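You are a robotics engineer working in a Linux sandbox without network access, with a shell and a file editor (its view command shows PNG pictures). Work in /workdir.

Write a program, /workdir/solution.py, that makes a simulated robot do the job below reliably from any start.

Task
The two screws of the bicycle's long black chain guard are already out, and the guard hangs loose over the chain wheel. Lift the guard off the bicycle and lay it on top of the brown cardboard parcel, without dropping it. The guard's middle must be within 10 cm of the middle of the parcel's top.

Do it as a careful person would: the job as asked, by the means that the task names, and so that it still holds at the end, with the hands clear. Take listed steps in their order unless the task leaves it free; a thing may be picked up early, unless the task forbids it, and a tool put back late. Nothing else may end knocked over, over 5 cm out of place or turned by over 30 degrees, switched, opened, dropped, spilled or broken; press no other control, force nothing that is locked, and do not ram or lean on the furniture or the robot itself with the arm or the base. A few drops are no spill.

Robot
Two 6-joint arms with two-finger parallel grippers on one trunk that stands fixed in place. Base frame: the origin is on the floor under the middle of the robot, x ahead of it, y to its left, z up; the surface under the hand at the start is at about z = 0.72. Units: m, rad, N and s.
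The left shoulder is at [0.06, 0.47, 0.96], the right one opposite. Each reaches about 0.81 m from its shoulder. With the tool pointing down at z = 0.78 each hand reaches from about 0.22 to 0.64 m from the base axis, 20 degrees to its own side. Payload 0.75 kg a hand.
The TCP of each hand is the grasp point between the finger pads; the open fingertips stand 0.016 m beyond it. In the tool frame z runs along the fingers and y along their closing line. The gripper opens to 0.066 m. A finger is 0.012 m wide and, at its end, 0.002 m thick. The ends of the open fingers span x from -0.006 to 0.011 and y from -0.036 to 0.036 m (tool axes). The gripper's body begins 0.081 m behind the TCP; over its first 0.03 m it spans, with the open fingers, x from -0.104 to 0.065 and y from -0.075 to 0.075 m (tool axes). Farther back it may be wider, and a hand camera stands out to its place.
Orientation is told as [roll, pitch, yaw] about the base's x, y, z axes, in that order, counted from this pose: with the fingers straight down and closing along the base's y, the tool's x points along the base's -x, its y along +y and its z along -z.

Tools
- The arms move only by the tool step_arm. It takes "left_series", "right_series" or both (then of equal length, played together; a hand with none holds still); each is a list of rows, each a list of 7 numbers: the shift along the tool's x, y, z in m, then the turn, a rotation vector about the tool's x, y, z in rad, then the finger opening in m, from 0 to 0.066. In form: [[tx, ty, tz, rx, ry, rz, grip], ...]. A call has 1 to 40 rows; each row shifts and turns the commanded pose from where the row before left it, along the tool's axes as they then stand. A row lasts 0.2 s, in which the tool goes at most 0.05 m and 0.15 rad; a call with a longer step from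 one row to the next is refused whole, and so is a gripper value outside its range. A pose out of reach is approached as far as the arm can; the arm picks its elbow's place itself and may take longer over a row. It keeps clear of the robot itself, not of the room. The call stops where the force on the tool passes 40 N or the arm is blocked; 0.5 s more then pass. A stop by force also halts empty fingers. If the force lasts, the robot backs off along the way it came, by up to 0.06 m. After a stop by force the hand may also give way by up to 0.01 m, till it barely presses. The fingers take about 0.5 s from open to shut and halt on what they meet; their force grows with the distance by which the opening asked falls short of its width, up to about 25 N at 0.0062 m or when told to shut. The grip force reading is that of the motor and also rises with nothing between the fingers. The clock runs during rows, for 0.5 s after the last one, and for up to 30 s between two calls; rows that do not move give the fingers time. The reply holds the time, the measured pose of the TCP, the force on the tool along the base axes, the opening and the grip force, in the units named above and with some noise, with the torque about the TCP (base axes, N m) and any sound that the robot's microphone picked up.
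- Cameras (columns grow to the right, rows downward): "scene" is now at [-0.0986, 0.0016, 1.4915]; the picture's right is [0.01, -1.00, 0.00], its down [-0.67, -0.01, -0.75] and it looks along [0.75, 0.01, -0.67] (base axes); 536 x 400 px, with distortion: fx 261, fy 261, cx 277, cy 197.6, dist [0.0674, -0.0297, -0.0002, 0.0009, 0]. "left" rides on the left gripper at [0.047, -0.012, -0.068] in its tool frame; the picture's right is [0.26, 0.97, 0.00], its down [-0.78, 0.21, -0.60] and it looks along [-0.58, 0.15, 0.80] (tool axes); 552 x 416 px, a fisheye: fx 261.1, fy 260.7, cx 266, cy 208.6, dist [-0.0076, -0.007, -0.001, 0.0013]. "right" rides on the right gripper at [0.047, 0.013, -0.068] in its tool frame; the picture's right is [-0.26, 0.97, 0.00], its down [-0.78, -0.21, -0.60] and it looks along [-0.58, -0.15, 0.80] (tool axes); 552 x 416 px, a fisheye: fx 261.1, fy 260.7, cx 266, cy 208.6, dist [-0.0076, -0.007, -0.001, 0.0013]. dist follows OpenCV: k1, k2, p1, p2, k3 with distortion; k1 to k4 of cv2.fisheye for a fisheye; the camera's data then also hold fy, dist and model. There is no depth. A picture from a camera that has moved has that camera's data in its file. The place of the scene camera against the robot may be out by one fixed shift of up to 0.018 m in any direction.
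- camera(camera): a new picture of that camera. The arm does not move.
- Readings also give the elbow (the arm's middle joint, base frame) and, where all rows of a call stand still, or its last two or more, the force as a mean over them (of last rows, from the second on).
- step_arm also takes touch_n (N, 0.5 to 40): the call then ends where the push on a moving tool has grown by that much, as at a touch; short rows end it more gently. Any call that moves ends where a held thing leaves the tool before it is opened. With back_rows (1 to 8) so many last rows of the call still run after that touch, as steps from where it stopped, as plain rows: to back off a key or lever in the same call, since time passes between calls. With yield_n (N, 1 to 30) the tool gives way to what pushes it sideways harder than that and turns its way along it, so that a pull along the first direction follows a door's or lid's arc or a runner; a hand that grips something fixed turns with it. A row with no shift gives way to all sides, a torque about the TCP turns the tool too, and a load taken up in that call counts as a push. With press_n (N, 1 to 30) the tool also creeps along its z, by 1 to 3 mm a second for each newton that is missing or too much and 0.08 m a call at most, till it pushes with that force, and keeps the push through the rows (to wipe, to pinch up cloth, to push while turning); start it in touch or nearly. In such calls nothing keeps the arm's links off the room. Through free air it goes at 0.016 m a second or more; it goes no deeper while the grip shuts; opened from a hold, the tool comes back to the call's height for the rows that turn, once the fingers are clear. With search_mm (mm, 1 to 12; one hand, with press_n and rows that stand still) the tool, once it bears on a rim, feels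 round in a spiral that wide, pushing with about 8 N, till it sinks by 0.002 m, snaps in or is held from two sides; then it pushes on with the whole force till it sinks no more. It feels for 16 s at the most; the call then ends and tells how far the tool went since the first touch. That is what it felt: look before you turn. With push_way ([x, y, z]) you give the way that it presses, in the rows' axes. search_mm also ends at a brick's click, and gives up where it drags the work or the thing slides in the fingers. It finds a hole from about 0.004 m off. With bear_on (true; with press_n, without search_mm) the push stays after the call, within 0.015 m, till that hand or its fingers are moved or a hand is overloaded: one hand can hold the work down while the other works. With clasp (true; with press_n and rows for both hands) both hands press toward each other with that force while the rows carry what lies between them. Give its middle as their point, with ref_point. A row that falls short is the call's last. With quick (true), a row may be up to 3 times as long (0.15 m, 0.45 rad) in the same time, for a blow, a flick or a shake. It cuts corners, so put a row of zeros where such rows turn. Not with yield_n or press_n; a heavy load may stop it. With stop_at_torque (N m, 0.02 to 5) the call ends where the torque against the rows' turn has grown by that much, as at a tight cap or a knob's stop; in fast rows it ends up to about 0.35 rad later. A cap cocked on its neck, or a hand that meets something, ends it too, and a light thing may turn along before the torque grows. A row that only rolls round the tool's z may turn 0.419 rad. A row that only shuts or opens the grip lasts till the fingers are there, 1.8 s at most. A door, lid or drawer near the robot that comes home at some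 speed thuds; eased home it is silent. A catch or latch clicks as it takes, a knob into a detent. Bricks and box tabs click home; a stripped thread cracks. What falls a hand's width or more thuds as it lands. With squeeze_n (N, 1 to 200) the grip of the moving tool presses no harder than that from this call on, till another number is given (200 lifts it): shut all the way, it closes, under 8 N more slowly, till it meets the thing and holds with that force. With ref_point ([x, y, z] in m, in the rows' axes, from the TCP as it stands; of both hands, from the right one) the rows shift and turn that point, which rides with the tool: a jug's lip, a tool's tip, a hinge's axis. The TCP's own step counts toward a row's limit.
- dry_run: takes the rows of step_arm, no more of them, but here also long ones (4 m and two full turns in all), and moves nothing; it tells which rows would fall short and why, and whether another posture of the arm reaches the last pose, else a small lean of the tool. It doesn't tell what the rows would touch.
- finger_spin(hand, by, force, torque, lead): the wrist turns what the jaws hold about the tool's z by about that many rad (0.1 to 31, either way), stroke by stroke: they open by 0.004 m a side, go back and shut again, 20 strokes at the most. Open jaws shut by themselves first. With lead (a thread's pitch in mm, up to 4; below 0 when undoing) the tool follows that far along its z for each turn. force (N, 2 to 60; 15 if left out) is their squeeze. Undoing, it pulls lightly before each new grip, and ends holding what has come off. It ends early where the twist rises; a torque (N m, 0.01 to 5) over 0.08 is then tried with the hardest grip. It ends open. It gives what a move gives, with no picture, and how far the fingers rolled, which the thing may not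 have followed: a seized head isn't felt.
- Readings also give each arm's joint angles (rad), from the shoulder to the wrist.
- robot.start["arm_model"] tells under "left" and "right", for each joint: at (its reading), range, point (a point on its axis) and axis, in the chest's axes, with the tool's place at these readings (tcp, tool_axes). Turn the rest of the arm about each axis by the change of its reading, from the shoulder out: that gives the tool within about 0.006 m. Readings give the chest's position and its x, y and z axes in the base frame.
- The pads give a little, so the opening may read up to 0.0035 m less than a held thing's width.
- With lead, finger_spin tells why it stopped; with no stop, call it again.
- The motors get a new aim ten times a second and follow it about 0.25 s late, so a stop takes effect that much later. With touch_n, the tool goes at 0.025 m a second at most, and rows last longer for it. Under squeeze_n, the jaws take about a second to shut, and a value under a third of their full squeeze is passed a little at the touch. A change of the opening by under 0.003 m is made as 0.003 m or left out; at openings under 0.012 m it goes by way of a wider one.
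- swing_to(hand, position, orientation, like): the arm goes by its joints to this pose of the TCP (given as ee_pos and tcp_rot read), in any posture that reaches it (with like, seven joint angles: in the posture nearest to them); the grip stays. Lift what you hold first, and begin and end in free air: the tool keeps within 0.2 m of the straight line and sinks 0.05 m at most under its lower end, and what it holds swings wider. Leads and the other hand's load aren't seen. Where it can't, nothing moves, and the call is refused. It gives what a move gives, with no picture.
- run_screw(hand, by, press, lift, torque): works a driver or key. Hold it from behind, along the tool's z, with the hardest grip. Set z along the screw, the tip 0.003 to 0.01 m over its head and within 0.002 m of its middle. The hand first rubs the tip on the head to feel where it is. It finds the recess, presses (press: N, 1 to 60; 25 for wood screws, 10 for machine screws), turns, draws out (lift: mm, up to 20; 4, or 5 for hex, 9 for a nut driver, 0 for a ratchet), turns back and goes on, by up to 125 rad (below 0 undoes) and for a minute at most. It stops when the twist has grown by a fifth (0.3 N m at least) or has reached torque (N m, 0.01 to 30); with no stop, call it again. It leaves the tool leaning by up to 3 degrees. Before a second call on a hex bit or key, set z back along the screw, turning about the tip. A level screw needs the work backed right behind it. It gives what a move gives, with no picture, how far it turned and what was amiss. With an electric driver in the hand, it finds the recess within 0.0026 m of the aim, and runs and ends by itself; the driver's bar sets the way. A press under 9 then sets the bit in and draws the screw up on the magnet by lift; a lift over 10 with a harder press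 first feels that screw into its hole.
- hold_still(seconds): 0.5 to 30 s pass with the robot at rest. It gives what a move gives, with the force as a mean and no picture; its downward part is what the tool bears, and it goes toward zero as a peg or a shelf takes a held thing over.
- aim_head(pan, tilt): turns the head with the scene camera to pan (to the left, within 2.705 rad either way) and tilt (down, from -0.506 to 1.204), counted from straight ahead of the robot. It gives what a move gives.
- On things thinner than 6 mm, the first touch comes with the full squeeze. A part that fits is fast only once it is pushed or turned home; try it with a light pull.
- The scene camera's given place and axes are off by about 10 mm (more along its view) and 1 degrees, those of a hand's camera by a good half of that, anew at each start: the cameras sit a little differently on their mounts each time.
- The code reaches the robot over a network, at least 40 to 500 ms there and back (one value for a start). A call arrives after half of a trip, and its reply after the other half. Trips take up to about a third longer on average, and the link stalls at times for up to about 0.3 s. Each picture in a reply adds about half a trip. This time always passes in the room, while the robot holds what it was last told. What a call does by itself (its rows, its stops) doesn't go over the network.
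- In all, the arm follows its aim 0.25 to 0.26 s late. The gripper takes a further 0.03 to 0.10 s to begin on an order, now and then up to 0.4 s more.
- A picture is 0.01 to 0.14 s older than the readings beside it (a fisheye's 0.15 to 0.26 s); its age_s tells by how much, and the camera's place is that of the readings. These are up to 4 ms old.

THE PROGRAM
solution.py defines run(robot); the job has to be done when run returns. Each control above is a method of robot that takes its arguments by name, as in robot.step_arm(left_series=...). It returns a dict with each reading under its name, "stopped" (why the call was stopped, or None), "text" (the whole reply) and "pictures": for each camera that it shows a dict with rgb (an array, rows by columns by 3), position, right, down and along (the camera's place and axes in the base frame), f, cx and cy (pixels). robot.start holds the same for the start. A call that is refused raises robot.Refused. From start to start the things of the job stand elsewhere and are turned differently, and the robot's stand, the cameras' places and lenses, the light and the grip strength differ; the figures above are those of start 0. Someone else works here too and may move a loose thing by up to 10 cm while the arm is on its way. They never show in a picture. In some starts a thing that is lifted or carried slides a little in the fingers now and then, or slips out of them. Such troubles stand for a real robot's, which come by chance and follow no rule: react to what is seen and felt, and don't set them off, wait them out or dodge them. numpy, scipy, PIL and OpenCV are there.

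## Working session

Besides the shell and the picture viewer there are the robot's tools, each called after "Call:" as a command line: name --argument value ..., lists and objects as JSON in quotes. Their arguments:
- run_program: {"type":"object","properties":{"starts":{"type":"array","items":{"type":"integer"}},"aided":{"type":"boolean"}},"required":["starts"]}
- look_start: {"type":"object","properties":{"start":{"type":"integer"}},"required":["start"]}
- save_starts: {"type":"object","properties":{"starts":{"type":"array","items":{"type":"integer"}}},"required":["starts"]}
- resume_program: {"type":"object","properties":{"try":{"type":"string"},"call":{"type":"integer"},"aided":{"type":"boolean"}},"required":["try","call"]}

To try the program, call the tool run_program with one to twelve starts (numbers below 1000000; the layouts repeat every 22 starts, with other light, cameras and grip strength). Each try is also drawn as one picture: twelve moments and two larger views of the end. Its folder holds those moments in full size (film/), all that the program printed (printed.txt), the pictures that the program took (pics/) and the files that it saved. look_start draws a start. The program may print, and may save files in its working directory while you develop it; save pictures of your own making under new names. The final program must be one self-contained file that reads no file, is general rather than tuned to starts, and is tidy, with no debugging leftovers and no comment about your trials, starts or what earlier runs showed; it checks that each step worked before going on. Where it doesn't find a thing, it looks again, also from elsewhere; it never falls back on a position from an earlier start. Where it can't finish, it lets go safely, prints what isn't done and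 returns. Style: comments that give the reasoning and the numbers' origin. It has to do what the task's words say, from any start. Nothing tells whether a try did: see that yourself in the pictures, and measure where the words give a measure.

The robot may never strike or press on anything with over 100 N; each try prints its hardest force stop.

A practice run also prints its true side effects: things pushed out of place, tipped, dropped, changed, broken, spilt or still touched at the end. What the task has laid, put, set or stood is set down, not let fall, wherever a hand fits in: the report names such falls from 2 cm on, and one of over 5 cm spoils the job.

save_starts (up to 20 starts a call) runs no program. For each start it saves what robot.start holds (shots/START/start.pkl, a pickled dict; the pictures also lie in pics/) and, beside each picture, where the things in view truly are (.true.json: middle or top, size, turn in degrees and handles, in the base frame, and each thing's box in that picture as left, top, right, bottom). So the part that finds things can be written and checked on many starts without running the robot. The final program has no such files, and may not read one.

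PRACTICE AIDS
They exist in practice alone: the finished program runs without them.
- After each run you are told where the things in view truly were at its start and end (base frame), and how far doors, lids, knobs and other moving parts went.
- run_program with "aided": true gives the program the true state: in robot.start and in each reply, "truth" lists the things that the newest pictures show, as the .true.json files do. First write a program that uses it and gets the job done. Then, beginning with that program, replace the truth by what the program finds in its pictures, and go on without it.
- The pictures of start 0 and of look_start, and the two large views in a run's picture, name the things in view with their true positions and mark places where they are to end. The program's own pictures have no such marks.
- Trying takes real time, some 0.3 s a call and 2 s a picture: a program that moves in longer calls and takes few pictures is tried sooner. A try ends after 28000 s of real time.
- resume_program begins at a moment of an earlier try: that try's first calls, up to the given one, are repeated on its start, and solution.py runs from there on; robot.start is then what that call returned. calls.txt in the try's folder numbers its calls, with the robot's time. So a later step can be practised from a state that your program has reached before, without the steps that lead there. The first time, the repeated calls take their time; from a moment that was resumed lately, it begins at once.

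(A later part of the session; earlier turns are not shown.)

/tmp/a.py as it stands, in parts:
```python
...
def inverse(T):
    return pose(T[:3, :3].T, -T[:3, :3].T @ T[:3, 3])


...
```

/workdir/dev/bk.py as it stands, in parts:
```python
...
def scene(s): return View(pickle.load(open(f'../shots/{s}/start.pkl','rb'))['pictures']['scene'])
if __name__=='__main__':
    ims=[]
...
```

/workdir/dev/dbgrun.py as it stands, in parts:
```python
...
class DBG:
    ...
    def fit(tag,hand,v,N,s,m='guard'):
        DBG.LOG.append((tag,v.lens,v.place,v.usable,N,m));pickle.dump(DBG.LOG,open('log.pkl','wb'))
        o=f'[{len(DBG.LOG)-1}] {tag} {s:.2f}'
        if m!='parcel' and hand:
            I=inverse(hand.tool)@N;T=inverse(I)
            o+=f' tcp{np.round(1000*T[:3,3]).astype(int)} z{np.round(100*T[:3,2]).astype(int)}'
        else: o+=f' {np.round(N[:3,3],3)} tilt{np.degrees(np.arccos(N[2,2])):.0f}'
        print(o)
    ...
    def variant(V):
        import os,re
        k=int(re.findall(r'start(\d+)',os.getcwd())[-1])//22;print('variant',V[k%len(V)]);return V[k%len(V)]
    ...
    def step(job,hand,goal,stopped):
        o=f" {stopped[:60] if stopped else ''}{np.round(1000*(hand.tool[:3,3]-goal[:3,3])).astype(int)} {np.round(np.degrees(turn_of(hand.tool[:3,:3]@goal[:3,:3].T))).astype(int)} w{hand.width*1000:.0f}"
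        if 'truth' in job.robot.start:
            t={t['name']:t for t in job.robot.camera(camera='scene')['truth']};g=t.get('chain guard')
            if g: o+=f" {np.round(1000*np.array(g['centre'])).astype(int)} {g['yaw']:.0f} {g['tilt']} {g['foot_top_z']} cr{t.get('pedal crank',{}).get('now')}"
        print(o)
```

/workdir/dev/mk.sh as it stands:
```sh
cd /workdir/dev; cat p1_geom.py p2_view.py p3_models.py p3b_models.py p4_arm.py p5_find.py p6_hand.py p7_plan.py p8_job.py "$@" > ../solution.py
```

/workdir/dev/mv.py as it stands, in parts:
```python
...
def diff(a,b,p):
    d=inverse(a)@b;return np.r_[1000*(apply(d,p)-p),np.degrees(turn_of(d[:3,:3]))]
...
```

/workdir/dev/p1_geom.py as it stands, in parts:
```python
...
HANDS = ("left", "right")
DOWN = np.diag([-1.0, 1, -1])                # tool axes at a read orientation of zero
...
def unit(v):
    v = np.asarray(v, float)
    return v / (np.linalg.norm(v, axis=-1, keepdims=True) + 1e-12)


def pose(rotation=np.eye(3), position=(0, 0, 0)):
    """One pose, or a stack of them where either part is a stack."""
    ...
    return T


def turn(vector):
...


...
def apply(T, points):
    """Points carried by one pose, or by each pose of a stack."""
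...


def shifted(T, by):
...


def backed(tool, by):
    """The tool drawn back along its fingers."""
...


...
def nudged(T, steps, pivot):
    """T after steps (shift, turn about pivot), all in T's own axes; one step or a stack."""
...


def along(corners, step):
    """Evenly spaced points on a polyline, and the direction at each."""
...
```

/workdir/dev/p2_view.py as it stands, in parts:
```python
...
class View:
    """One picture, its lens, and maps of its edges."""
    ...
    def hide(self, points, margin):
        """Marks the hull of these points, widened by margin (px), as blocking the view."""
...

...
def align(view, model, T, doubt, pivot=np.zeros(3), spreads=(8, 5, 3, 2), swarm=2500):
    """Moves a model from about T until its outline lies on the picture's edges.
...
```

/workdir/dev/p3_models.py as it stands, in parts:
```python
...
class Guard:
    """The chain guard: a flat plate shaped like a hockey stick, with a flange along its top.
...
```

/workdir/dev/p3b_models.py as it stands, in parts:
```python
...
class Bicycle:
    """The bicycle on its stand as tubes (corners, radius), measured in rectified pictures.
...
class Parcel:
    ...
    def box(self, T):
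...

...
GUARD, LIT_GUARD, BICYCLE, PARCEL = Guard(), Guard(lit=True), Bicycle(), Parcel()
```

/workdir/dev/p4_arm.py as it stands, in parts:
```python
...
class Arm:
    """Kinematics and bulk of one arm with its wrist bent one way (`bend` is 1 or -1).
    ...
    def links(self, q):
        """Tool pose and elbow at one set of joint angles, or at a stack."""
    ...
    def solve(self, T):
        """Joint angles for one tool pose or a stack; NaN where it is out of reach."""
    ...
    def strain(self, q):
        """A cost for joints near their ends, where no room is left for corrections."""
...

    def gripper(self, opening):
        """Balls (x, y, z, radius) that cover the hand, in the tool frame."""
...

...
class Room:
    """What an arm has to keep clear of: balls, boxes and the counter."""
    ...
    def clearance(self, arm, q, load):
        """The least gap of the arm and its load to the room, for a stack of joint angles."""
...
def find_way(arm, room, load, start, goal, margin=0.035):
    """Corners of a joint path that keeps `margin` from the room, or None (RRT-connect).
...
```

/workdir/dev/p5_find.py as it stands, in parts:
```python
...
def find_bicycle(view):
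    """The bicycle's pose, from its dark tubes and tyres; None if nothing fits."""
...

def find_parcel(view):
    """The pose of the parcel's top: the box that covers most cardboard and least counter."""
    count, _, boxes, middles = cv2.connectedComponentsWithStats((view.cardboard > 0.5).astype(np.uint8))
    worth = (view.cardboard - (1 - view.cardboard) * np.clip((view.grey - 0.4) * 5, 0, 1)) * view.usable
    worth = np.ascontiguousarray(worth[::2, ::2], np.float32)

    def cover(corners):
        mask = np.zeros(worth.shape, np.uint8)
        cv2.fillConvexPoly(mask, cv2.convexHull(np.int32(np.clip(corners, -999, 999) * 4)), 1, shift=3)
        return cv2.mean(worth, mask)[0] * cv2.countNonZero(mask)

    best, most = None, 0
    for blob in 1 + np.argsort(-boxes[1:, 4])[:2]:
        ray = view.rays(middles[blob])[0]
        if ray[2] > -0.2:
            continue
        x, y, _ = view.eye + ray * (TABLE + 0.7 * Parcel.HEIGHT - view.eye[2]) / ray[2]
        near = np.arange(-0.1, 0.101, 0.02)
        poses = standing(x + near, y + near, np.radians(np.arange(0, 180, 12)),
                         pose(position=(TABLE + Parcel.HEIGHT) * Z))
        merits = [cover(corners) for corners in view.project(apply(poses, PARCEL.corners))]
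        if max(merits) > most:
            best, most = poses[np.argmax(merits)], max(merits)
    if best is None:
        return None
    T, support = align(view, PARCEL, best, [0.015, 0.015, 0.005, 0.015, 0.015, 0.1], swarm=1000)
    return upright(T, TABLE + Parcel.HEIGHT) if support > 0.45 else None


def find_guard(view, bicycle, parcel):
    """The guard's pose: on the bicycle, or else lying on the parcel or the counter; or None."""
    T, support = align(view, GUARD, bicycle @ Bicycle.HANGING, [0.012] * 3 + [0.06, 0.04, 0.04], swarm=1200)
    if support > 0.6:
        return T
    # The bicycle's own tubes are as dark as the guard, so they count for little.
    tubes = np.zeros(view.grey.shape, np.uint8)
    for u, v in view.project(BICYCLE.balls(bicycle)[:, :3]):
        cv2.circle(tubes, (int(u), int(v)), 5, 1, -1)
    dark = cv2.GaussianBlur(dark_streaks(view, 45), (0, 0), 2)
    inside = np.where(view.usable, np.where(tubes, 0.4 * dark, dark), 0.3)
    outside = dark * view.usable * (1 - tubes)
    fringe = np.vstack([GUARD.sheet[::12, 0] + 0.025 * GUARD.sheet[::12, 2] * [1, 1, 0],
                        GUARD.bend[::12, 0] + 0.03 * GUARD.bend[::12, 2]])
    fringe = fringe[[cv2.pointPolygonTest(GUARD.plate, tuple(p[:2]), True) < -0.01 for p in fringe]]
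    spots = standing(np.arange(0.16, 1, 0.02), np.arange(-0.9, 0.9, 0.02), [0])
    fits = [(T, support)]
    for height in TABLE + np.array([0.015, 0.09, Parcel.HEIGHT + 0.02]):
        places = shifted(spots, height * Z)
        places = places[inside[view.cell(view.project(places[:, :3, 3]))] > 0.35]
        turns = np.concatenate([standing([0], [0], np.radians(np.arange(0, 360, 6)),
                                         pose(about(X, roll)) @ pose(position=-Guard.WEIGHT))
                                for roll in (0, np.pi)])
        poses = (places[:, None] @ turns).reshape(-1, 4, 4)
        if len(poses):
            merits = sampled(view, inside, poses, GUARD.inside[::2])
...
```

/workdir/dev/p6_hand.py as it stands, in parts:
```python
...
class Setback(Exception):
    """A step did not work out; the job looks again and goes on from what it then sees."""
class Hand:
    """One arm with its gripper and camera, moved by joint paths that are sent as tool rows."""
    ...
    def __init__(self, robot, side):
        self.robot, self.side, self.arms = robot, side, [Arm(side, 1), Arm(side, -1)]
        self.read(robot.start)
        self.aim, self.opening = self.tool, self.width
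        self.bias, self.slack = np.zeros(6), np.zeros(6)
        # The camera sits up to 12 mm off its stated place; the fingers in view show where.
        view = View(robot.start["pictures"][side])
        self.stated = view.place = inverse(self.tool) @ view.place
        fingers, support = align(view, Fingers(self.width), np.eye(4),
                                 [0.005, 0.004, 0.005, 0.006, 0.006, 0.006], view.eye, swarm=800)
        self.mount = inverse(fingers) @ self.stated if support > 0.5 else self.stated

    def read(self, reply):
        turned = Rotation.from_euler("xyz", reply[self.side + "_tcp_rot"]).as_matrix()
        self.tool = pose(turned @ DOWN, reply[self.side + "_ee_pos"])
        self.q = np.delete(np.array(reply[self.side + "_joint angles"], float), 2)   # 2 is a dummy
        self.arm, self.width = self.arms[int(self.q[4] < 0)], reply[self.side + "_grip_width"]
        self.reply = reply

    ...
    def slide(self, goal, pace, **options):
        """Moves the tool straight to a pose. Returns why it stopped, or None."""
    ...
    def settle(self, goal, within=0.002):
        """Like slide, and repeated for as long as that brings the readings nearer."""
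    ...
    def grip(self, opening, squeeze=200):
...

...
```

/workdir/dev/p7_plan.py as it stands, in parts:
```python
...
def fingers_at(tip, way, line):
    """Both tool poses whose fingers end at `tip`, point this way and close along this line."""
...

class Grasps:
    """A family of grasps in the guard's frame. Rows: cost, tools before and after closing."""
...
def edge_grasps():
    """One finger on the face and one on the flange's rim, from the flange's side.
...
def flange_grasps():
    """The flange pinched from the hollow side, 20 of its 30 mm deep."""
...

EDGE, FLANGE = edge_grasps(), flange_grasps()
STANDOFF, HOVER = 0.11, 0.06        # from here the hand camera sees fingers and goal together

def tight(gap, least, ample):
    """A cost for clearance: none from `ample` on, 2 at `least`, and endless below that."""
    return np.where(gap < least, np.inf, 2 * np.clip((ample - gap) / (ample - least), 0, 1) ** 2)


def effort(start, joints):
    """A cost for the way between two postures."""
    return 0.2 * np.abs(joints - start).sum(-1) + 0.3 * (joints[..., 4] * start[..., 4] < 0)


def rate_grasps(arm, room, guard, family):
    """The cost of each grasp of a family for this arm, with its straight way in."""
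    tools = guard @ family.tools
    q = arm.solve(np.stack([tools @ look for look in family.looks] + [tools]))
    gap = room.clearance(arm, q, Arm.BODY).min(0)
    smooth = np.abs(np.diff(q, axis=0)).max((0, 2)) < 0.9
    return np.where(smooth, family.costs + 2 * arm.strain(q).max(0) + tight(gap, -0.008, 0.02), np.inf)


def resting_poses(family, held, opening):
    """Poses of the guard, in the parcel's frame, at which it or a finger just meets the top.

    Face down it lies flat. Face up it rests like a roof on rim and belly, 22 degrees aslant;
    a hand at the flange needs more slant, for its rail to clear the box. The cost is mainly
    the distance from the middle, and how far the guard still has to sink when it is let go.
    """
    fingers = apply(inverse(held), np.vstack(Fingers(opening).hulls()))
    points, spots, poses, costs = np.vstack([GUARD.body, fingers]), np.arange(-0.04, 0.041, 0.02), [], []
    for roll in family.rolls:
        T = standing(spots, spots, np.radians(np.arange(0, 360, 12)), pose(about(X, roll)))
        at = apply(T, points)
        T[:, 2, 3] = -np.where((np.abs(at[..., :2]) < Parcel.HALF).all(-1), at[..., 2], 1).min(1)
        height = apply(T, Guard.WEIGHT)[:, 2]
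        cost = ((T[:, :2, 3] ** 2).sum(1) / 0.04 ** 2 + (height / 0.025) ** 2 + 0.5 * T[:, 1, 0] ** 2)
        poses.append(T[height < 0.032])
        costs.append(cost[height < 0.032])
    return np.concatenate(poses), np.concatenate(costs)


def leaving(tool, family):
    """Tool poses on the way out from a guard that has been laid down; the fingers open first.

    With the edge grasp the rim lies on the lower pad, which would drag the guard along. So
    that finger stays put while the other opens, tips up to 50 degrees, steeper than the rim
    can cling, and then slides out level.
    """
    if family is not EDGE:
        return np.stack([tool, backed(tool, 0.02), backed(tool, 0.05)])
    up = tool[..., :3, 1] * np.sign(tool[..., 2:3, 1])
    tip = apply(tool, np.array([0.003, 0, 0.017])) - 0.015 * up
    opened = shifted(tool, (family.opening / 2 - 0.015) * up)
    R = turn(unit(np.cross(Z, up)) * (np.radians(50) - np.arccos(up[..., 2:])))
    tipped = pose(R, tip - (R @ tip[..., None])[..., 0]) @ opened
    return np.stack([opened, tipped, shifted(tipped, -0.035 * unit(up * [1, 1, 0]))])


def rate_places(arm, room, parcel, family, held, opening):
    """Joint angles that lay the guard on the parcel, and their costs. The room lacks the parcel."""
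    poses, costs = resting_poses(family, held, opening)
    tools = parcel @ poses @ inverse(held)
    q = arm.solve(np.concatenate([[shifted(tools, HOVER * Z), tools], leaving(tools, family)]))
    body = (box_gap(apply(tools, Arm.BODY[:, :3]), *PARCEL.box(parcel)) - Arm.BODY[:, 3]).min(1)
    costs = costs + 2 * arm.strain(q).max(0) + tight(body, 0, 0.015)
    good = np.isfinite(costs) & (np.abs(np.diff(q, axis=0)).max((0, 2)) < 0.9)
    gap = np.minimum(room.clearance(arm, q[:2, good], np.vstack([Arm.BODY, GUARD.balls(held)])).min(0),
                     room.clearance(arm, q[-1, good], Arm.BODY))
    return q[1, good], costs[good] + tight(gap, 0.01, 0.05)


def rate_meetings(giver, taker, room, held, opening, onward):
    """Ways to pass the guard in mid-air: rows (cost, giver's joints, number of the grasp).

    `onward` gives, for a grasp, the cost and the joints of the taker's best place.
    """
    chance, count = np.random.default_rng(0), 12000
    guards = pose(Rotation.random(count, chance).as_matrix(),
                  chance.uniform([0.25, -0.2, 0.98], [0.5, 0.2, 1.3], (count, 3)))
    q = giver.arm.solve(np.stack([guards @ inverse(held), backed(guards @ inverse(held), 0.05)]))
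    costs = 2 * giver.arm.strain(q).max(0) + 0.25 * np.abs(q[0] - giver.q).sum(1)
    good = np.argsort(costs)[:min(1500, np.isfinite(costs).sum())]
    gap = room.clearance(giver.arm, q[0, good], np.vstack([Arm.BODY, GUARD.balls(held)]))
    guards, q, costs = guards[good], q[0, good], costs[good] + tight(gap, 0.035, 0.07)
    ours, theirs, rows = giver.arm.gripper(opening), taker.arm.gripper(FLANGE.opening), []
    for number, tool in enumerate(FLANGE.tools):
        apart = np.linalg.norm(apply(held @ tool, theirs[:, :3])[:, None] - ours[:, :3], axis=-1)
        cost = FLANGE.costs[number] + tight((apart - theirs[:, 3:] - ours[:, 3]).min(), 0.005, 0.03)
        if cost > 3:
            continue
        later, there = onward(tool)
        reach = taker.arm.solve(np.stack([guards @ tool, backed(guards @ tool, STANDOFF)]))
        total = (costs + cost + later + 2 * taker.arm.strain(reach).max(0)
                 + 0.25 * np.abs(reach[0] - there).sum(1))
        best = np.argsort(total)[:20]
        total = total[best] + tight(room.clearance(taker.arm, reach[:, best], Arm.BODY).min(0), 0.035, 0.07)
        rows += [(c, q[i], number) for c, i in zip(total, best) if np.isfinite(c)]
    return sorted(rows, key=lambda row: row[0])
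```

View /workdir/pics/a.jpg

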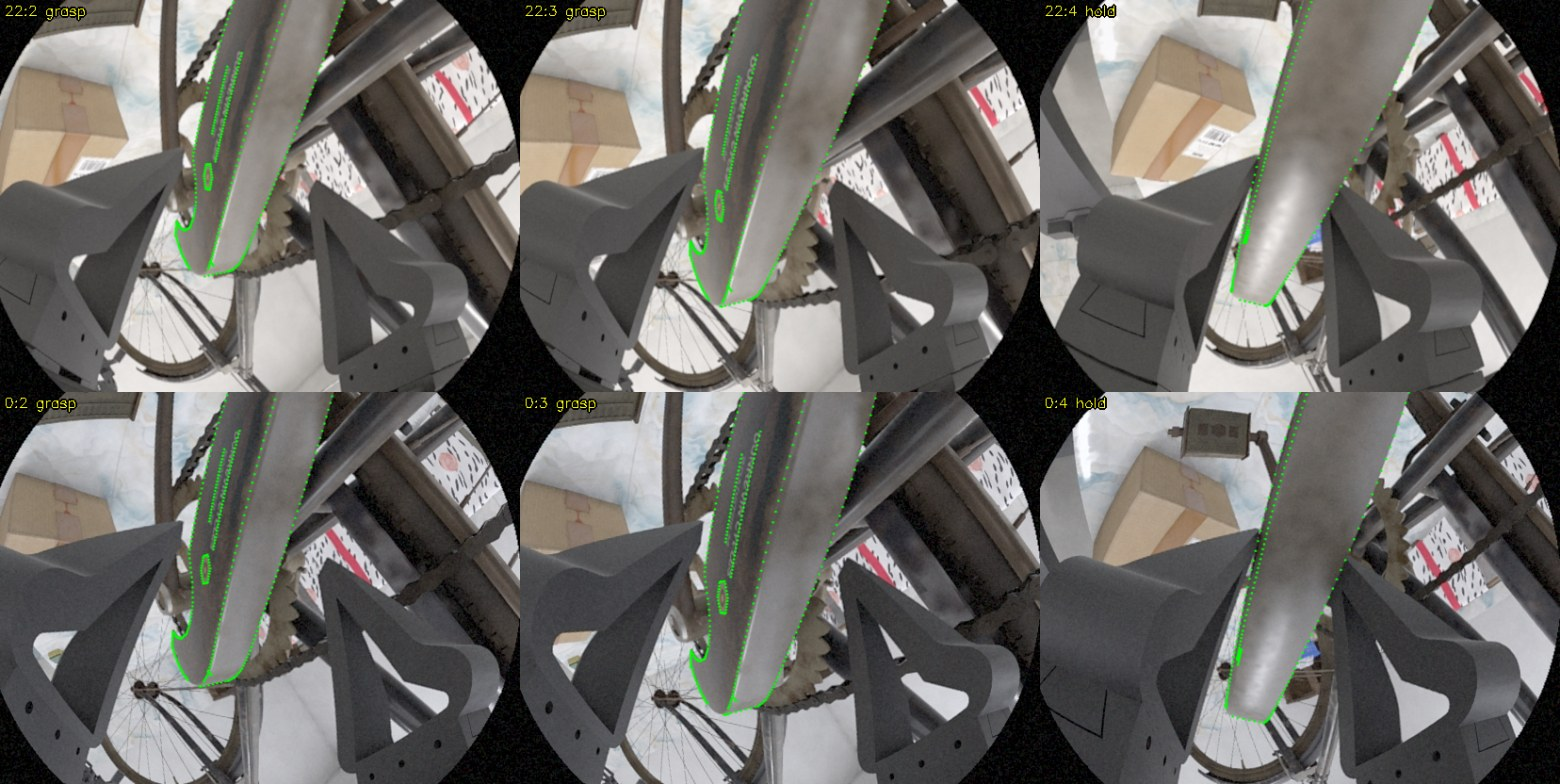

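```bash
cd /workdir/dev; python3 - <<'EOF'
s=open('p7_plan.py').read()
a=s.index('EDGE, FLANGE = ');b=s.index('def tight(')
s=s[:a]+'''def belly_grasps():
    """The plate pinched 27 mm deep from its free edge, opposite a hand with the edge grasp."""
    rows = []
    for lean in np.radians(np.arange(-40, 41, 10)):
        tools = fingers_at([Guard.WEIGHT[0], 0.014, Guard.FACE], [np.tan(lean), 1, 0], Z)[:1]
        rows.append(((lean / 0.7) ** 2, tools, tools))
    return Grasps(0.04, (-0.001, 0.008), [210, 220, 230], [[0, 0.06, -0.11], [0, 0, -0.05]], rows)


EDGE, FLANGE, BELLY = edge_grasps(), flange_grasps(), belly_grasps()
HOVER = 0.06                        # from here the hand camera sees guard and parcel together


'''+s[b:]
s=s.replace('''def leaving(tool, family):''','''def leaving(tool, family, width):''')
s=s.replace('''    With the edge grasp the rim lies on the lower pad, which would drag the guard along. So
    that finger stays put while the other opens, tips up to 50 degrees, steeper than the rim
    can cling, and then slides out level.''','''    Held from the side, the guard lies on the lower pad, which would drag it along. So that
    finger stays put while the other opens, tips up to 50 degrees, steeper than the guard can
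    cling, and then slides out level.''')
s=s.replace("if family is not EDGE:","if family is FLANGE:")
s=s.replace("- 0.015 * up\n","- width / 2 * up\n").replace("(family.opening / 2 - 0.015) * up","(family.opening - width) / 2 * up")
s=s.replace("leaving(tools, family)]","leaving(tools, family, opening)]")
a=s.index('def rate_meetings')
s=s[:a]+'''def rate_meetings(giver, taker, room, held):
    """Ways to pass the guard in mid-air: rows (cost, giver's arm and joints, taker's arm, grasp)."""
    chance, count, rows = np.random.default_rng(0), 10000, []
    guards = pose(Rotation.random(count, chance).as_matrix(),
                  chance.uniform([0.25, -0.25, 1.0], [0.5, 0.25, 1.35], (count, 3)))
    tools = guards @ inverse(held)
    for arm in giver.arms:
        q = arm.solve(np.stack([tools, backed(tools, 0.07)]))
        costs = 2 * arm.strain(q).max(0) + effort(giver.q, q[0])
        good = np.flatnonzero(np.isfinite(costs))
        gap = room.clearance(arm, q[0, good], np.vstack([Arm.BODY, GUARD.balls(held)]))
        costs = costs[good] + tight(gap, 0.035, 0.08)
        for other, number in product(taker.arms, range(len(BELLY.tools))):
            total = costs + rate_way_in(other, room, guards[good] @ BELLY.tools[number], BELLY, 0.035, 0.08)
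            total += BELLY.costs[number] + effort(taker.q, other.solve(guards[good] @ BELLY.tools[number]))
            rows += [(total[i], arm, q[0, good[i]], other, number)
                     for i in np.argsort(total)[:1] if np.isfinite(total[i])]
    return sorted(rows, key=lambda row: row[0])
'''
a=s.index('def rate_grasps');b=s.index('def resting_poses')
s=s[:a]+'''def rate_way_in(arm, room, tools, family, least, ample):
    """The cost of reaching each of these tool poses by way of the family's looks."""
    q = arm.solve(np.stack([tools @ look for look in family.looks] + [tools]))
    smooth = np.abs(np.diff(q, axis=0)).max((0, 2)) < 0.9
    q[:, ~smooth] = np.nan
    return 2 * arm.strain(q).max(0) + tight(room.clearance(arm, q, Arm.BODY).min(0), least, ample)


'''+s[b:]
s=s.replace('''    return 0.2 * np.abs(joints - start).sum(-1) + 0.3 * (joints[..., 4] * start[..., 4] < 0)''','''    way = np.nan_to_num(np.abs(joints - start).sum(-1), nan=np.inf)
    return 0.2 * way + 0.3 * (joints[..., 4] * start[..., 4] < 0)''')
open('p7_plan.py','w').write(s)
s=open('p6_hand.py').read()
s=s.replace("self.aim, self.opening = self.tool, self.width\n","self.aim, self.opening, self.home = self.tool, self.width, self.q\n")
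open('p6_hand.py','w').write(s)
EOF
cat > p8_job.py <<'EOF'


# ---------------------------------------------------------------- the job

class Job:
    """What is known of the scene, and the steps that change it."""

    HEAD = np.array([-0.1, 0, 1.49])
    # How far a pose may be out (m, rad): as the head sees it, and as a hand camera last did.
    ROUGH, FINE = [0.018] * 3 + [0.05] * 3, [0.003] * 3 + [0.01] * 3

    def __init__(self, robot):
        self.robot = robot
        self.hands = [Hand(robot, side) for side in HANDS]
        self.bicycle = self.parcel = self.guard = None
        self.holder = self.family = self.held = None    # who has the guard, how, and its pose there
        self.offset = np.zeros(3)                       # the head camera's error, once it is known

    def other(self, hand):
        return self.hands[hand is self.hands[0]]

    def load(self, hand):
        balls = hand.arm.gripper(hand.width)
        return np.vstack([balls, GUARD.balls(self.held)]) if hand is self.holder else balls

    def bulk(self, hand):
        return np.column_stack(hand.arm.balls(hand.q, self.load(hand)))

    def room(self, hand=None, parcel=True):
        """The obstacles for a hand; with no hand, only those that stay where they are."""
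        balls = [BICYCLE.balls(self.bicycle)]
        if hand:
            balls += [self.bulk(self.other(hand))] + ([] if self.holder else [GUARD.balls(self.guard)])
        return Room(np.vstack(balls), [PARCEL.box(self.parcel)] if parcel else [])

    def hangs(self):
        """Whether the guard is upright at the chain wheel."""
        there = inverse(self.bicycle @ Bicycle.HANGING) @ self.guard
        return not self.holder and np.linalg.norm(there[:3, 3]) < 0.08 and there[1, 1] > 0.8

    def laid(self):
        """Whether the guard lies on the parcel; 8 of the 10 cm allowed leave room for error."""
        there = inverse(self.parcel) @ self.guard
        return np.linalg.norm(there[:2, 3]) < 0.08 and abs(there[2, 3]) < 0.05 and abs(there[2, 2]) > 0.8

    # ---- looking

    def overview(self, towards=None):
        """A head-camera picture with the robot itself masked."""
        if towards is not None:
            x, y, z = towards - self.HEAD
            self.robot.aim_head(pan=float(np.arctan2(y, x)), tilt=float(min(np.arctan2(-z, np.hypot(x, y)), 1.1)))
        view = View(self.robot.camera(camera="scene")["pictures"]["scene"])
        view.place = shifted(view.place, self.offset)
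        for hand in self.hands:
            view.hide_balls(self.bulk(hand) + [0, 0, 0, 0.015])
        view.hide(np.array([[x, y, 0.9] for x in (0.02, 0.17) for y in np.linspace(-0.58, 0.58, 9)]), 3)
        return view

    def close_view(self, hand):
        view = hand.look()
        other = self.other(hand)
        view.hide_balls(np.column_stack(other.arm.balls(other.q, other.arm.gripper(other.width))) + [0, 0, 0, 0.004])
        return view

    def survey(self):
        """Finds the bicycle, the parcel and the loose guard, turning the head if need be."""
        parcel = guard = None
        first = None if self.guard is None else self.guard[:3, 3]
        for towards in (first, [0.55, 0, 0.9], [0.45, -0.4, 0.9], [0.45, 0.4, 0.9]):
            view = self.overview(None if towards is None else np.array(towards))
            if self.bicycle is None:
                self.bicycle = find_bicycle(view)
            parcel = find_parcel(view) if parcel is None else parcel
            if self.bicycle is not None and parcel is not None:
                guard = find_guard(view, self.bicycle, self.guard)
            if guard is not None:
                self.parcel, self.guard = parcel, guard
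                DBG.survey(self, view)
                return
        raise Setback("the bicycle, the parcel or the guard is not to be seen")

    def sight(self, hand, doubt, pivot):
        """Corrects the guard's pose by a hand-camera picture. Returns how far it was out."""
        view, hangs = self.close_view(hand), self.hangs()
        seen, support = align(view, LIT_GUARD if hangs else GUARD, self.guard, doubt, pivot)
        DBG.fit('see', hand, view, seen, support, 'lit' if hangs else 'guard')
        if support < 0.6:
            return np.inf
        error, self.guard = apply(seen, pivot) - apply(self.guard, pivot), seen
        if hangs:       # the hand's measure is good to millimetres, the head's to centimetres
            self.offset = self.offset + error
            self.bicycle = shifted(self.bicycle, apply(seen, pivot) - apply(self.bicycle @ Bicycle.HANGING, pivot))
        return np.linalg.norm(error)

    def check_hold(self):
        """Measures where the guard sits in the fingers. Returns the picture."""
        hand = self.holder
        view = self.close_view(hand)
        self.guard = hand.tool @ self.held
        for doubt in ([0.004] * 3 + [0.06] * 3, [0.012] * 3 + [0.2] * 3):
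            seen, support = align(view, GUARD, self.guard, doubt, inverse(self.held)[:3, 3])
            DBG.fit('hold', hand, view, seen, support)
            if support > 0.62:
                self.guard, self.held = seen, inverse(hand.tool) @ seen
                return view
        if self.family is EDGE and hand.width > 0.01:       # the fingers still feel it
            return view
        self.holder = None
        raise Setback("the guard is no longer in the hand")

    # ---- moving

    def expect(self, stopped):
        if stopped:
            raise Setback("the arm stopped: " + stopped)

    def travel(self, hand, arm, joints):
        """Takes a hand round the obstacles to these joint angles."""
        way = None if np.isnan(joints).any() else find_way(arm, self.room(hand), self.load(hand), hand.q, joints)
        if way is None:
            raise Setback("there is no free way for the arm")
        self.expect(hand.travel(way, Hand.STEADY if hand is self.holder else Hand.FAST))

    def withdraw(self, hand):
        """Opens an empty hand, draws it back along its fingers and takes it to its first place."""
        if np.abs(hand.q - hand.home).max() > 0.1:
            if hand.opening == 0:
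                hand.grip(self.family.opening)
            if self.room(hand).clearance(hand.arm, hand.q, self.load(hand)) < 0.02:
                hand.slide(backed(hand.tool, 0.07), 2 * Hand.SLOW)
            self.travel(hand, hand.arms[int(hand.home[4] < 0)], hand.home)

    def grasp(self, hand, arm, family, number, doubt):
        """Closes in on the guard under the hand camera's eye and takes hold of it."""
        tool, (first, *later) = family.tools[number], family.looks
        hand.grip(family.opening)
        self.travel(hand, arm, arm.solve(self.guard @ tool @ first))
        for _ in range(4):
            out = self.sight(hand, doubt, tool[:3, 3])
            if out < 0.012:
                break
            self.expect(hand.settle(backed(self.guard @ tool @ first, 0.02 * np.isinf(out))))
        else:
            raise Setback("the guard is not where the hand expected it")
        for look in later:
            self.expect(hand.settle(self.guard @ tool @ look))
            if self.sight(hand, self.FINE, tool[:3, 3]) > 0.012:
                raise Setback("the guard is not where the hand expected it")
        self.expect(hand.settle(self.guard @ tool))
        self.family = family
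        hand.grip(0)
        if not family.widths[0] < hand.width < family.widths[1]:
            raise Setback("the fingers missed the guard")
        self.holder, self.held = hand, family.held[number]

    def places(self, hand, family, held, width, start):
        """Rows (cost, arm, joints): the best way to lay the guard down for each wrist bend."""
        rows, room = [], self.room(parcel=False)
        for arm in hand.arms:
            joints, costs = rate_places(arm, room, self.parcel, family, held, width)
            costs = costs + effort(start, joints)
            if np.isfinite(costs).any():
                rows.append((costs.min(), arm, joints[costs.argmin()]))
        return sorted(rows, key=lambda row: row[0])

    # ---- the steps

    def pick(self):
        """Takes the guard with the hand that does it best, the way to the parcel counted in."""
        options, hangs = [], self.hangs()
        for hand in self.hands:
            room = self.room(hand)
            for arm, family in product(hand.arms, [EDGE] if hangs else [FLANGE]):
                tools = self.guard @ family.tools
                costs = (family.costs + rate_way_in(arm, room, tools, family, -0.008, 0.02)
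                         + 0.5 * effort(hand.q, arm.solve(tools)))
                number = costs.argmin()
                if np.isfinite(costs[number]):
                    later = self.places(hand, family, family.held[number], 0.03, arm.solve(tools[number]))
                    options.append((costs[number] + 0.5 * min([row[0] for row in later] + [6]), hand, arm, family, number))
        if not options:
            raise Setback("no hand can get at the guard")
        _, hand, arm, family, number = min(options, key=lambda option: option[0])
        DBG.say('pick', hand.side, arm.bend, number, np.round([o[0] for o in options], 1))
        self.grasp(hand, arm, family, number, self.ROUGH)
        if hangs:
            self.unhook(hand)
        else:
            self.expect(hand.slide(shifted(hand.tool, 0.05 * Z), Hand.SLOW))

    def unhook(self, hand):
        """Lifts the guard off the crank's boss and out from behind the crank.

        Its nose lies under the front bracket, so it is tipped outward as it rises. More tip
        than is needed presses it on the crank, which then turns; so the tip starts small.
        """
        grasped = hand.tool
        for roll in np.radians(DBG.variant([(6, 12, 16), (3, 8, 12), (0, 6, 12)])):
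            tipped = nudged(self.guard, [0, 0.003, 0, roll, 0, 0], np.array([0.15, -0.035, Guard.FACE]))
            tipped = nudged(tipped, [0, 0, 0, 0, -0.05, 0], np.array([0.04, 0, 0]))
            face, start = tipped[:3, 2], tipped @ inverse(self.held)
            up = unit(Z - face[2] * face)
            for lift in (0.012, 0.03, 0.055):
                goal = shifted(start, lift * up)
                stopped = hand.slide(goal, Hand.SLOW)
                DBG.step(self, hand, goal, stopped)
                # Sag alone leaves the hand up to 13 mm short; more than that is the bracket.
                if stopped or (goal[:3, 3] - hand.tool[:3, 3]) @ up > 0.016:
                    break
            else:
                return self.expect(hand.slide(shifted(goal, 0.005 * up - 0.06 * self.bicycle[:3, 1]), 2 * Hand.SLOW))
            if hand.width < 0.01:
                break
            hand.slide(grasped, Hand.SLOW)
        self.holder = None
        raise Setback("the guard did not come free")

    def hand_over(self):
        giver, taker = self.holder, self.other(self.holder)
        meetings = rate_meetings(giver, taker, self.room(), self.held)
        if not meetings:
            raise Setback("the hands cannot meet")
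        cost, arm, joints, other, number = meetings[0]
        DBG.say('meet', round(cost, 1), arm.bend, other.bend, number, np.round(arm.links(joints)[0] @ self.held, 2)[:3].T.tolist())
        self.travel(giver, arm, joints)
        self.check_hold()
        self.grasp(taker, other, BELLY, number, [0.012] * 3 + [0.08] * 3)
        giver.grip(EDGE.opening)
        self.expect(giver.slide(backed(giver.tool, 0.07), 2 * Hand.SLOW))
        self.check_hold()
        self.withdraw(giver)

    def choose_place(self):
        """The holder's best place on the parcel; the other hand takes over if it has to."""
        places = self.places(self.holder, self.family, self.held, self.holder.width, self.holder.q)
        if self.family is EDGE and not (places and places[0][0] < 7):
            self.hand_over()
            return self.choose_place()
        if not places:
            raise Setback("the parcel is out of reach")
        DBG.place(self, places[0][1].links(places[0][2])[0], places[0][0])
        return places[0][1:]

    def lay(self):
        """Carries the guard over the parcel, sets it down and slips the fingers out."""
        self.check_hold()
        for _ in range(4):
            parcel = find_parcel(self.overview(self.parcel[:3, 3]))
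            self.parcel = self.parcel if parcel is None else parcel
            arm, joints = self.choose_place()
            hand = self.holder
            self.travel(hand, arm, arm.solve(shifted(arm.links(joints)[0], HOVER * Z)))
            view = self.check_hold()
            view.hide_balls(GUARD.balls(self.guard) + [0, 0, 0, 0.008])
            seen, support = align(view, PARCEL, self.parcel, [0.015, 0.015, 0.008, 0.05, 0.05, 0.06],
                                  apply(inverse(self.parcel), hand.tool[:3, 3]))
            DBG.fit('parcel', hand, view, seen, support, 'parcel')
            if support > 0.55:
                break
        else:
            raise Setback("the parcel is not under the hand")
        self.parcel = seen
        arm, joints = self.choose_place()
        goal = arm.links(joints)[0]
        self.travel(hand, arm, arm.solve(shifted(goal, 0.04 * Z)))
        self.expect(hand.settle(shifted(goal, 0.025 * Z)))
        stopped = hand.slide(shifted(goal, -0.004 * Z), Hand.SLOW)
        DBG.step(self, hand, goal, stopped)
        self.guard, self.holder, hand.opening = hand.tool @ self.held, None, self.family.opening
        for goal in leaving(hand.tool, self.family, hand.width):
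            hand.slide(goal, Hand.SLOW)
        hand.slide(shifted(hand.tool, 0.08 * Z), Hand.STEADY)

    def advance(self):
        """One round from whatever state things are in. Returns whether the job is done."""
        for hand in self.hands:
            if hand is not self.holder:
                self.withdraw(hand)
        if not self.holder:
            self.survey()
            if self.laid():
                return True
            self.pick()
        self.lay()
        return False


def run(robot):
    job = Job(robot)
    for _ in range(DBG.ROUNDS):
        try:
            if job.advance():
                print("The guard lies on the parcel.")
                return
        except Setback as why:
            print("Setback:", why)
EOF
python3 - <<'EOF'
s=open('p5_find.py').read()
s=s.replace('''def find_guard(view, bicycle, parcel):
    """The guard's pose: on the bicycle, or else lying on the parcel or the counter; or None."""
    T, support = align(view, GUARD, bicycle @ Bicycle.HANGING, [0.012] * 3 + [0.06, 0.04, 0.04], swarm=1200)
    if support > 0.6:
        return T
''','''def find_guard(view, bicycle, last):
    """The guard's pose: about where it last was, on the bicycle, or lying anywhere; or None."""
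    fits = [align(view, LIT_GUARD, bicycle @ Bicycle.HANGING, [0.012] * 3 + [0.04, 0.03, 0.03], swarm=1200)]
    if last is not None:
        fits.append(align(view, GUARD, last, [0.015] * 3 + [0.15, 0.06, 0.08], swarm=1200))
    T, support = max(fits, key=lambda fit: fit[1])
    if support > 0.66:
        return T
''').replace("    fits = [(T, support)]\n","")
open('p5_find.py','w').write(s)
s=open('dbgrun.py').read()
s=s.replace("    LOG=[]\n","""    LOG=[];ROUNDS=3
    @staticmethod
    def survey(job,v):
        DBG.LOG.append(('survey',v.lens,v.place,v.usable,job.guard,'guard'));pickle.dump(DBG.LOG,open('log.pkl','wb'))
        print(f'[{len(DBG.LOG)-1}] survey',np.round(1000*job.guard[:3,3]).astype(int),np.round(1000*job.parcel[:2,3]).astype(int))
""")
s=s.replace(" tcp{np.round(1000*T[:3,3]).astype(int)} z{np.round(100*T[:3,2]).astype(int)}'"," '+','.join(f'{1000*x:.0f}' for x in T[:3,3])+(' z'+','.join(f'{100*x:.0f}' for x in T[:3,2]) if tag=='hold' else '')")
open('dbgrun.py','w').write(s)
EOF
cat > mock.py <<'EOF'
import sys,time,os
from bk import *
ns=load('p1_geom.py','p2_view.py','p3_models.py','p3b_models.py','p4_arm.py','p5_find.py','p6_hand.py','p7_plan.py','p8_job.py');globals().update(ns)
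class D:
    ROUNDS=1
    say=staticmethod(lambda *a:print(*a,end=' | '));variant=staticmethod(lambda V:V[0])
    fit=step=survey=staticmethod(lambda *a:None)
    @staticmethod
    def place(job,T,c):
        g=inverse(job.parcel)@T@job.held;print(f'place c{c:.1f} off{1000*np.linalg.norm(g[:2,3]):.0f} roll{np.degrees(np.arccos(np.clip(g[2,2],-1,1))):.0f}',end=' | ')
ns['DBG']=D
class Robot:
    def __init__(s,n):
        s.start=pickle.load(open(f'../shots/{n}/start.pkl','rb'));s.r=dict(s.start);s.r['stopped']=None;s.rows=0;s.trace=[]
        s.q={h:np.delete(s.start[h+'_joint angles'],2) for h in HANDS}
        for h in HANDS: s.put(h,s.q[h])
    def put(s,h,q):
        s.q[h]=q;T=Arm(h).links(q)[0];s.r[h+'_ee_pos']=T[:3,3];s.r[h+'_tcp_rot']=Rotation.from_matrix(T[:3,:3]@DOWN).as_euler('xyz');s.r[h+'_joint angles']=np.insert(q,2,0);s.trace.append((h,q))
    def step_arm(s,**k):
        for h in HANDS:
            for r in k.get(h+'_series',[]):
                a=Arm(h,1 if s.q[h][4]>0 else -1);a.low=a.low-.15;a.high=a.high+.15
                q=a.solve(a.links(s.q[h])[0]@pose(turn(r[3:6]),r[:3]));s.rows+=1
                if np.isnan(q).any(): print('NAN',end=' ');break
                s.put(h,q);s.r[h+'_grip_width']=r[6] or s.width
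        return s.r
    def swing_to(s,hand,like,**k): s.put(hand,np.delete(like,2));print('swing',end=' ');return s.r
    def hold_still(s,**k): return s.r
    def aim_head(s,**k): return s.r
    def camera(s,**k): return s.start
def go(n,move=(0,0)):
    rb=Robot(n);ns['Hand'].PLAY=np.zeros(6);job=ns['Job'](rb);t=time.time();print(n,end=': ');job.survey();job.parcel=shifted(job.parcel,[*move,0])
    class V:
        hide_balls=lambda *a:None
    def hold(): job.guard=job.holder.tool@job.held;return V()
    job.sight=lambda *a:0;job.check_hold=hold;job.overview=lambda *a:None
    g0=job.grasp
    def grasp(hand,arm,family,*a): rb.width=.03 if family is ns['EDGE'] else .001;g0(hand,arm,family,*a)
    job.grasp=grasp;al,fp=ns['align'],ns['find_parcel'];ns['align']=lambda v,m,T,*a,**k:(T,1);ns['find_parcel']=lambda v:None
    try:
        job.pick();job.lay()
        for h in job.hands: job.withdraw(h)
    except ns['Setback'] as e: print('SETBACK',e,end=' ')
    ns['align'],ns['find_parcel']=al,fp;print('rows',rb.rows,f'{time.time()-t:.0f}s');return job,rb
if __name__=='__main__':
    for n in map(int,sys.argv[1:]): go(n)
EOF
(python3 mock.py 0 1 2 3 4 5 6 7 8 9 10 > /tmp/m1 2>&1 &  python3 mock.py 11 12 13 14 15 16 17 18 19 20 21 > /tmp/m2 2>&1; wait); cat /tmp/m1 /tmp/m2 | cut -c1-330
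```

```text
0: pick left 1 41 [1.5 2. ] | place c2.2 off0 roll30 | swing place c0.7 off0 roll30 | swing rows 253 5s
1: pick left 1 43 [3.4 4.9 7.2 9.6] | meet 1.9 1 1 3 [[0.59, -0.12, 0.8], [0.03, 0.99, 0.12], [-0.8, -0.05, 0.59], [0.34, -0.03, 1.33]] | place c1.6 off0 roll130 | place c0.8 off0 roll130 | rows 345 11s
2: pick left 1 41 [1.6 2.5] | place c2.6 off20 roll30 | swing place c1.0 off20 roll30 | swing rows 237 8s
3: pick left 1 72 [3.  3.6] | SETBACK the guard did not come free rows 65 3s
4: pick left 1 43 [1.7 3.5] | place c2.7 off20 roll30 | SETBACK there is no free way for the arm rows 100 16s
5: SETBACK no hand can get at the guard rows 0 3s
6: pick left 1 42 [1.3 1.9] | place c1.7 off0 roll30 | place c1.0 off0 roll30 | rows 211 5s
7: pick left 1 46 [3.5 4.3] | SETBACK there is no free way for the arm rows 4 5s
8: pick right 1 78 [3.7 5. ] | SETBACK the parcel is out of reach rows 58 4s
9: pick left 1 44 [2.3 3. ] | place c3.4 off20 roll30 | swing place c2.1 off20 roll30 | swing rows 229 4s
10: pick left 1 41 [1.6 2.3] | place c2.5 off0 roll35 | place c1.8 off0 roll35 | rows 207 5s
11: pick left 1 42 [2.1 3.1] | place c3.5 off20 roll30 | swing place c2.1 off20 roll30 | swing rows 245 7s
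12: pick left 1 44 [2.2 4.2 6.4 8. ] | place c3.8 off28 roll30 | SETBACK there is no free way for the arm rows 101 14s
13: pick left 1 42 [1.2 2.5] | place c1.6 off20 roll30 | place c1.1 off20 roll30 | rows 246 5s
14: pick left 1 43 [2.7 3.2] | place c4.8 off20 roll40 | place c3.7 off20 roll40 | rows 209 11s
15: pick left 1 41 [2.6 3.4] | place c4.1 off40 roll30 | place c3.1 off40 roll30 | rows 229 9s
16: pick left 1 41 [2.  2.9] | place c3.0 off20 roll40 | place c2.2 off20 roll40 | rows 248 10s
17: pick left 1 43 [3.5 4.4] | meet 1.9 1 1 4 [[0.71, 0.09, 0.7], [0.04, 0.99, -0.17], [-0.7, 0.15, 0.7], [0.28, -0.21, 1.26]] | place c1.7 off0 roll130 | place c1.0 off0 roll130 | rows 312 6s
18: pick left 1 42 [3.4 4.6] | meet 1.8 1 1 3 [[0.87, -0.08, 0.48], [0.3, 0.86, -0.4], [-0.39, 0.5, 0.78], [0.29, -0.08, 1.17]] | place c1.3 off0 roll140 | place c0.6 off0 roll140 | rows 349 11s
19: pick left 1 43 [3.5 5.2] | meet 1.9 1 1 4 [[0.71, 0.09, 0.7], [0.04, 0.99, -0.17], [-0.7, 0.15, 0.7], [0.28, -0.21, 1.26]] | place c1.5 off0 roll130 | place c0.8 off0 roll130 | rows 312 9s
20: pick left 1 43 [1.8 2.9] | place c2.8 off28 roll30 | swing place c1.5 off28 roll30 | swing rows 241 9s
21: pick left 1 42 [1.9 2.3] | place c2.8 off20 roll35 | place c1.9 off20 roll35 | rows 229 8s
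```

```bash
cd /workdir/dev; sh mk.sh dbgrun.py; python3 -c "import ast;ast.parse(open('../solution.py').read())"
```

```text
(no output)
```

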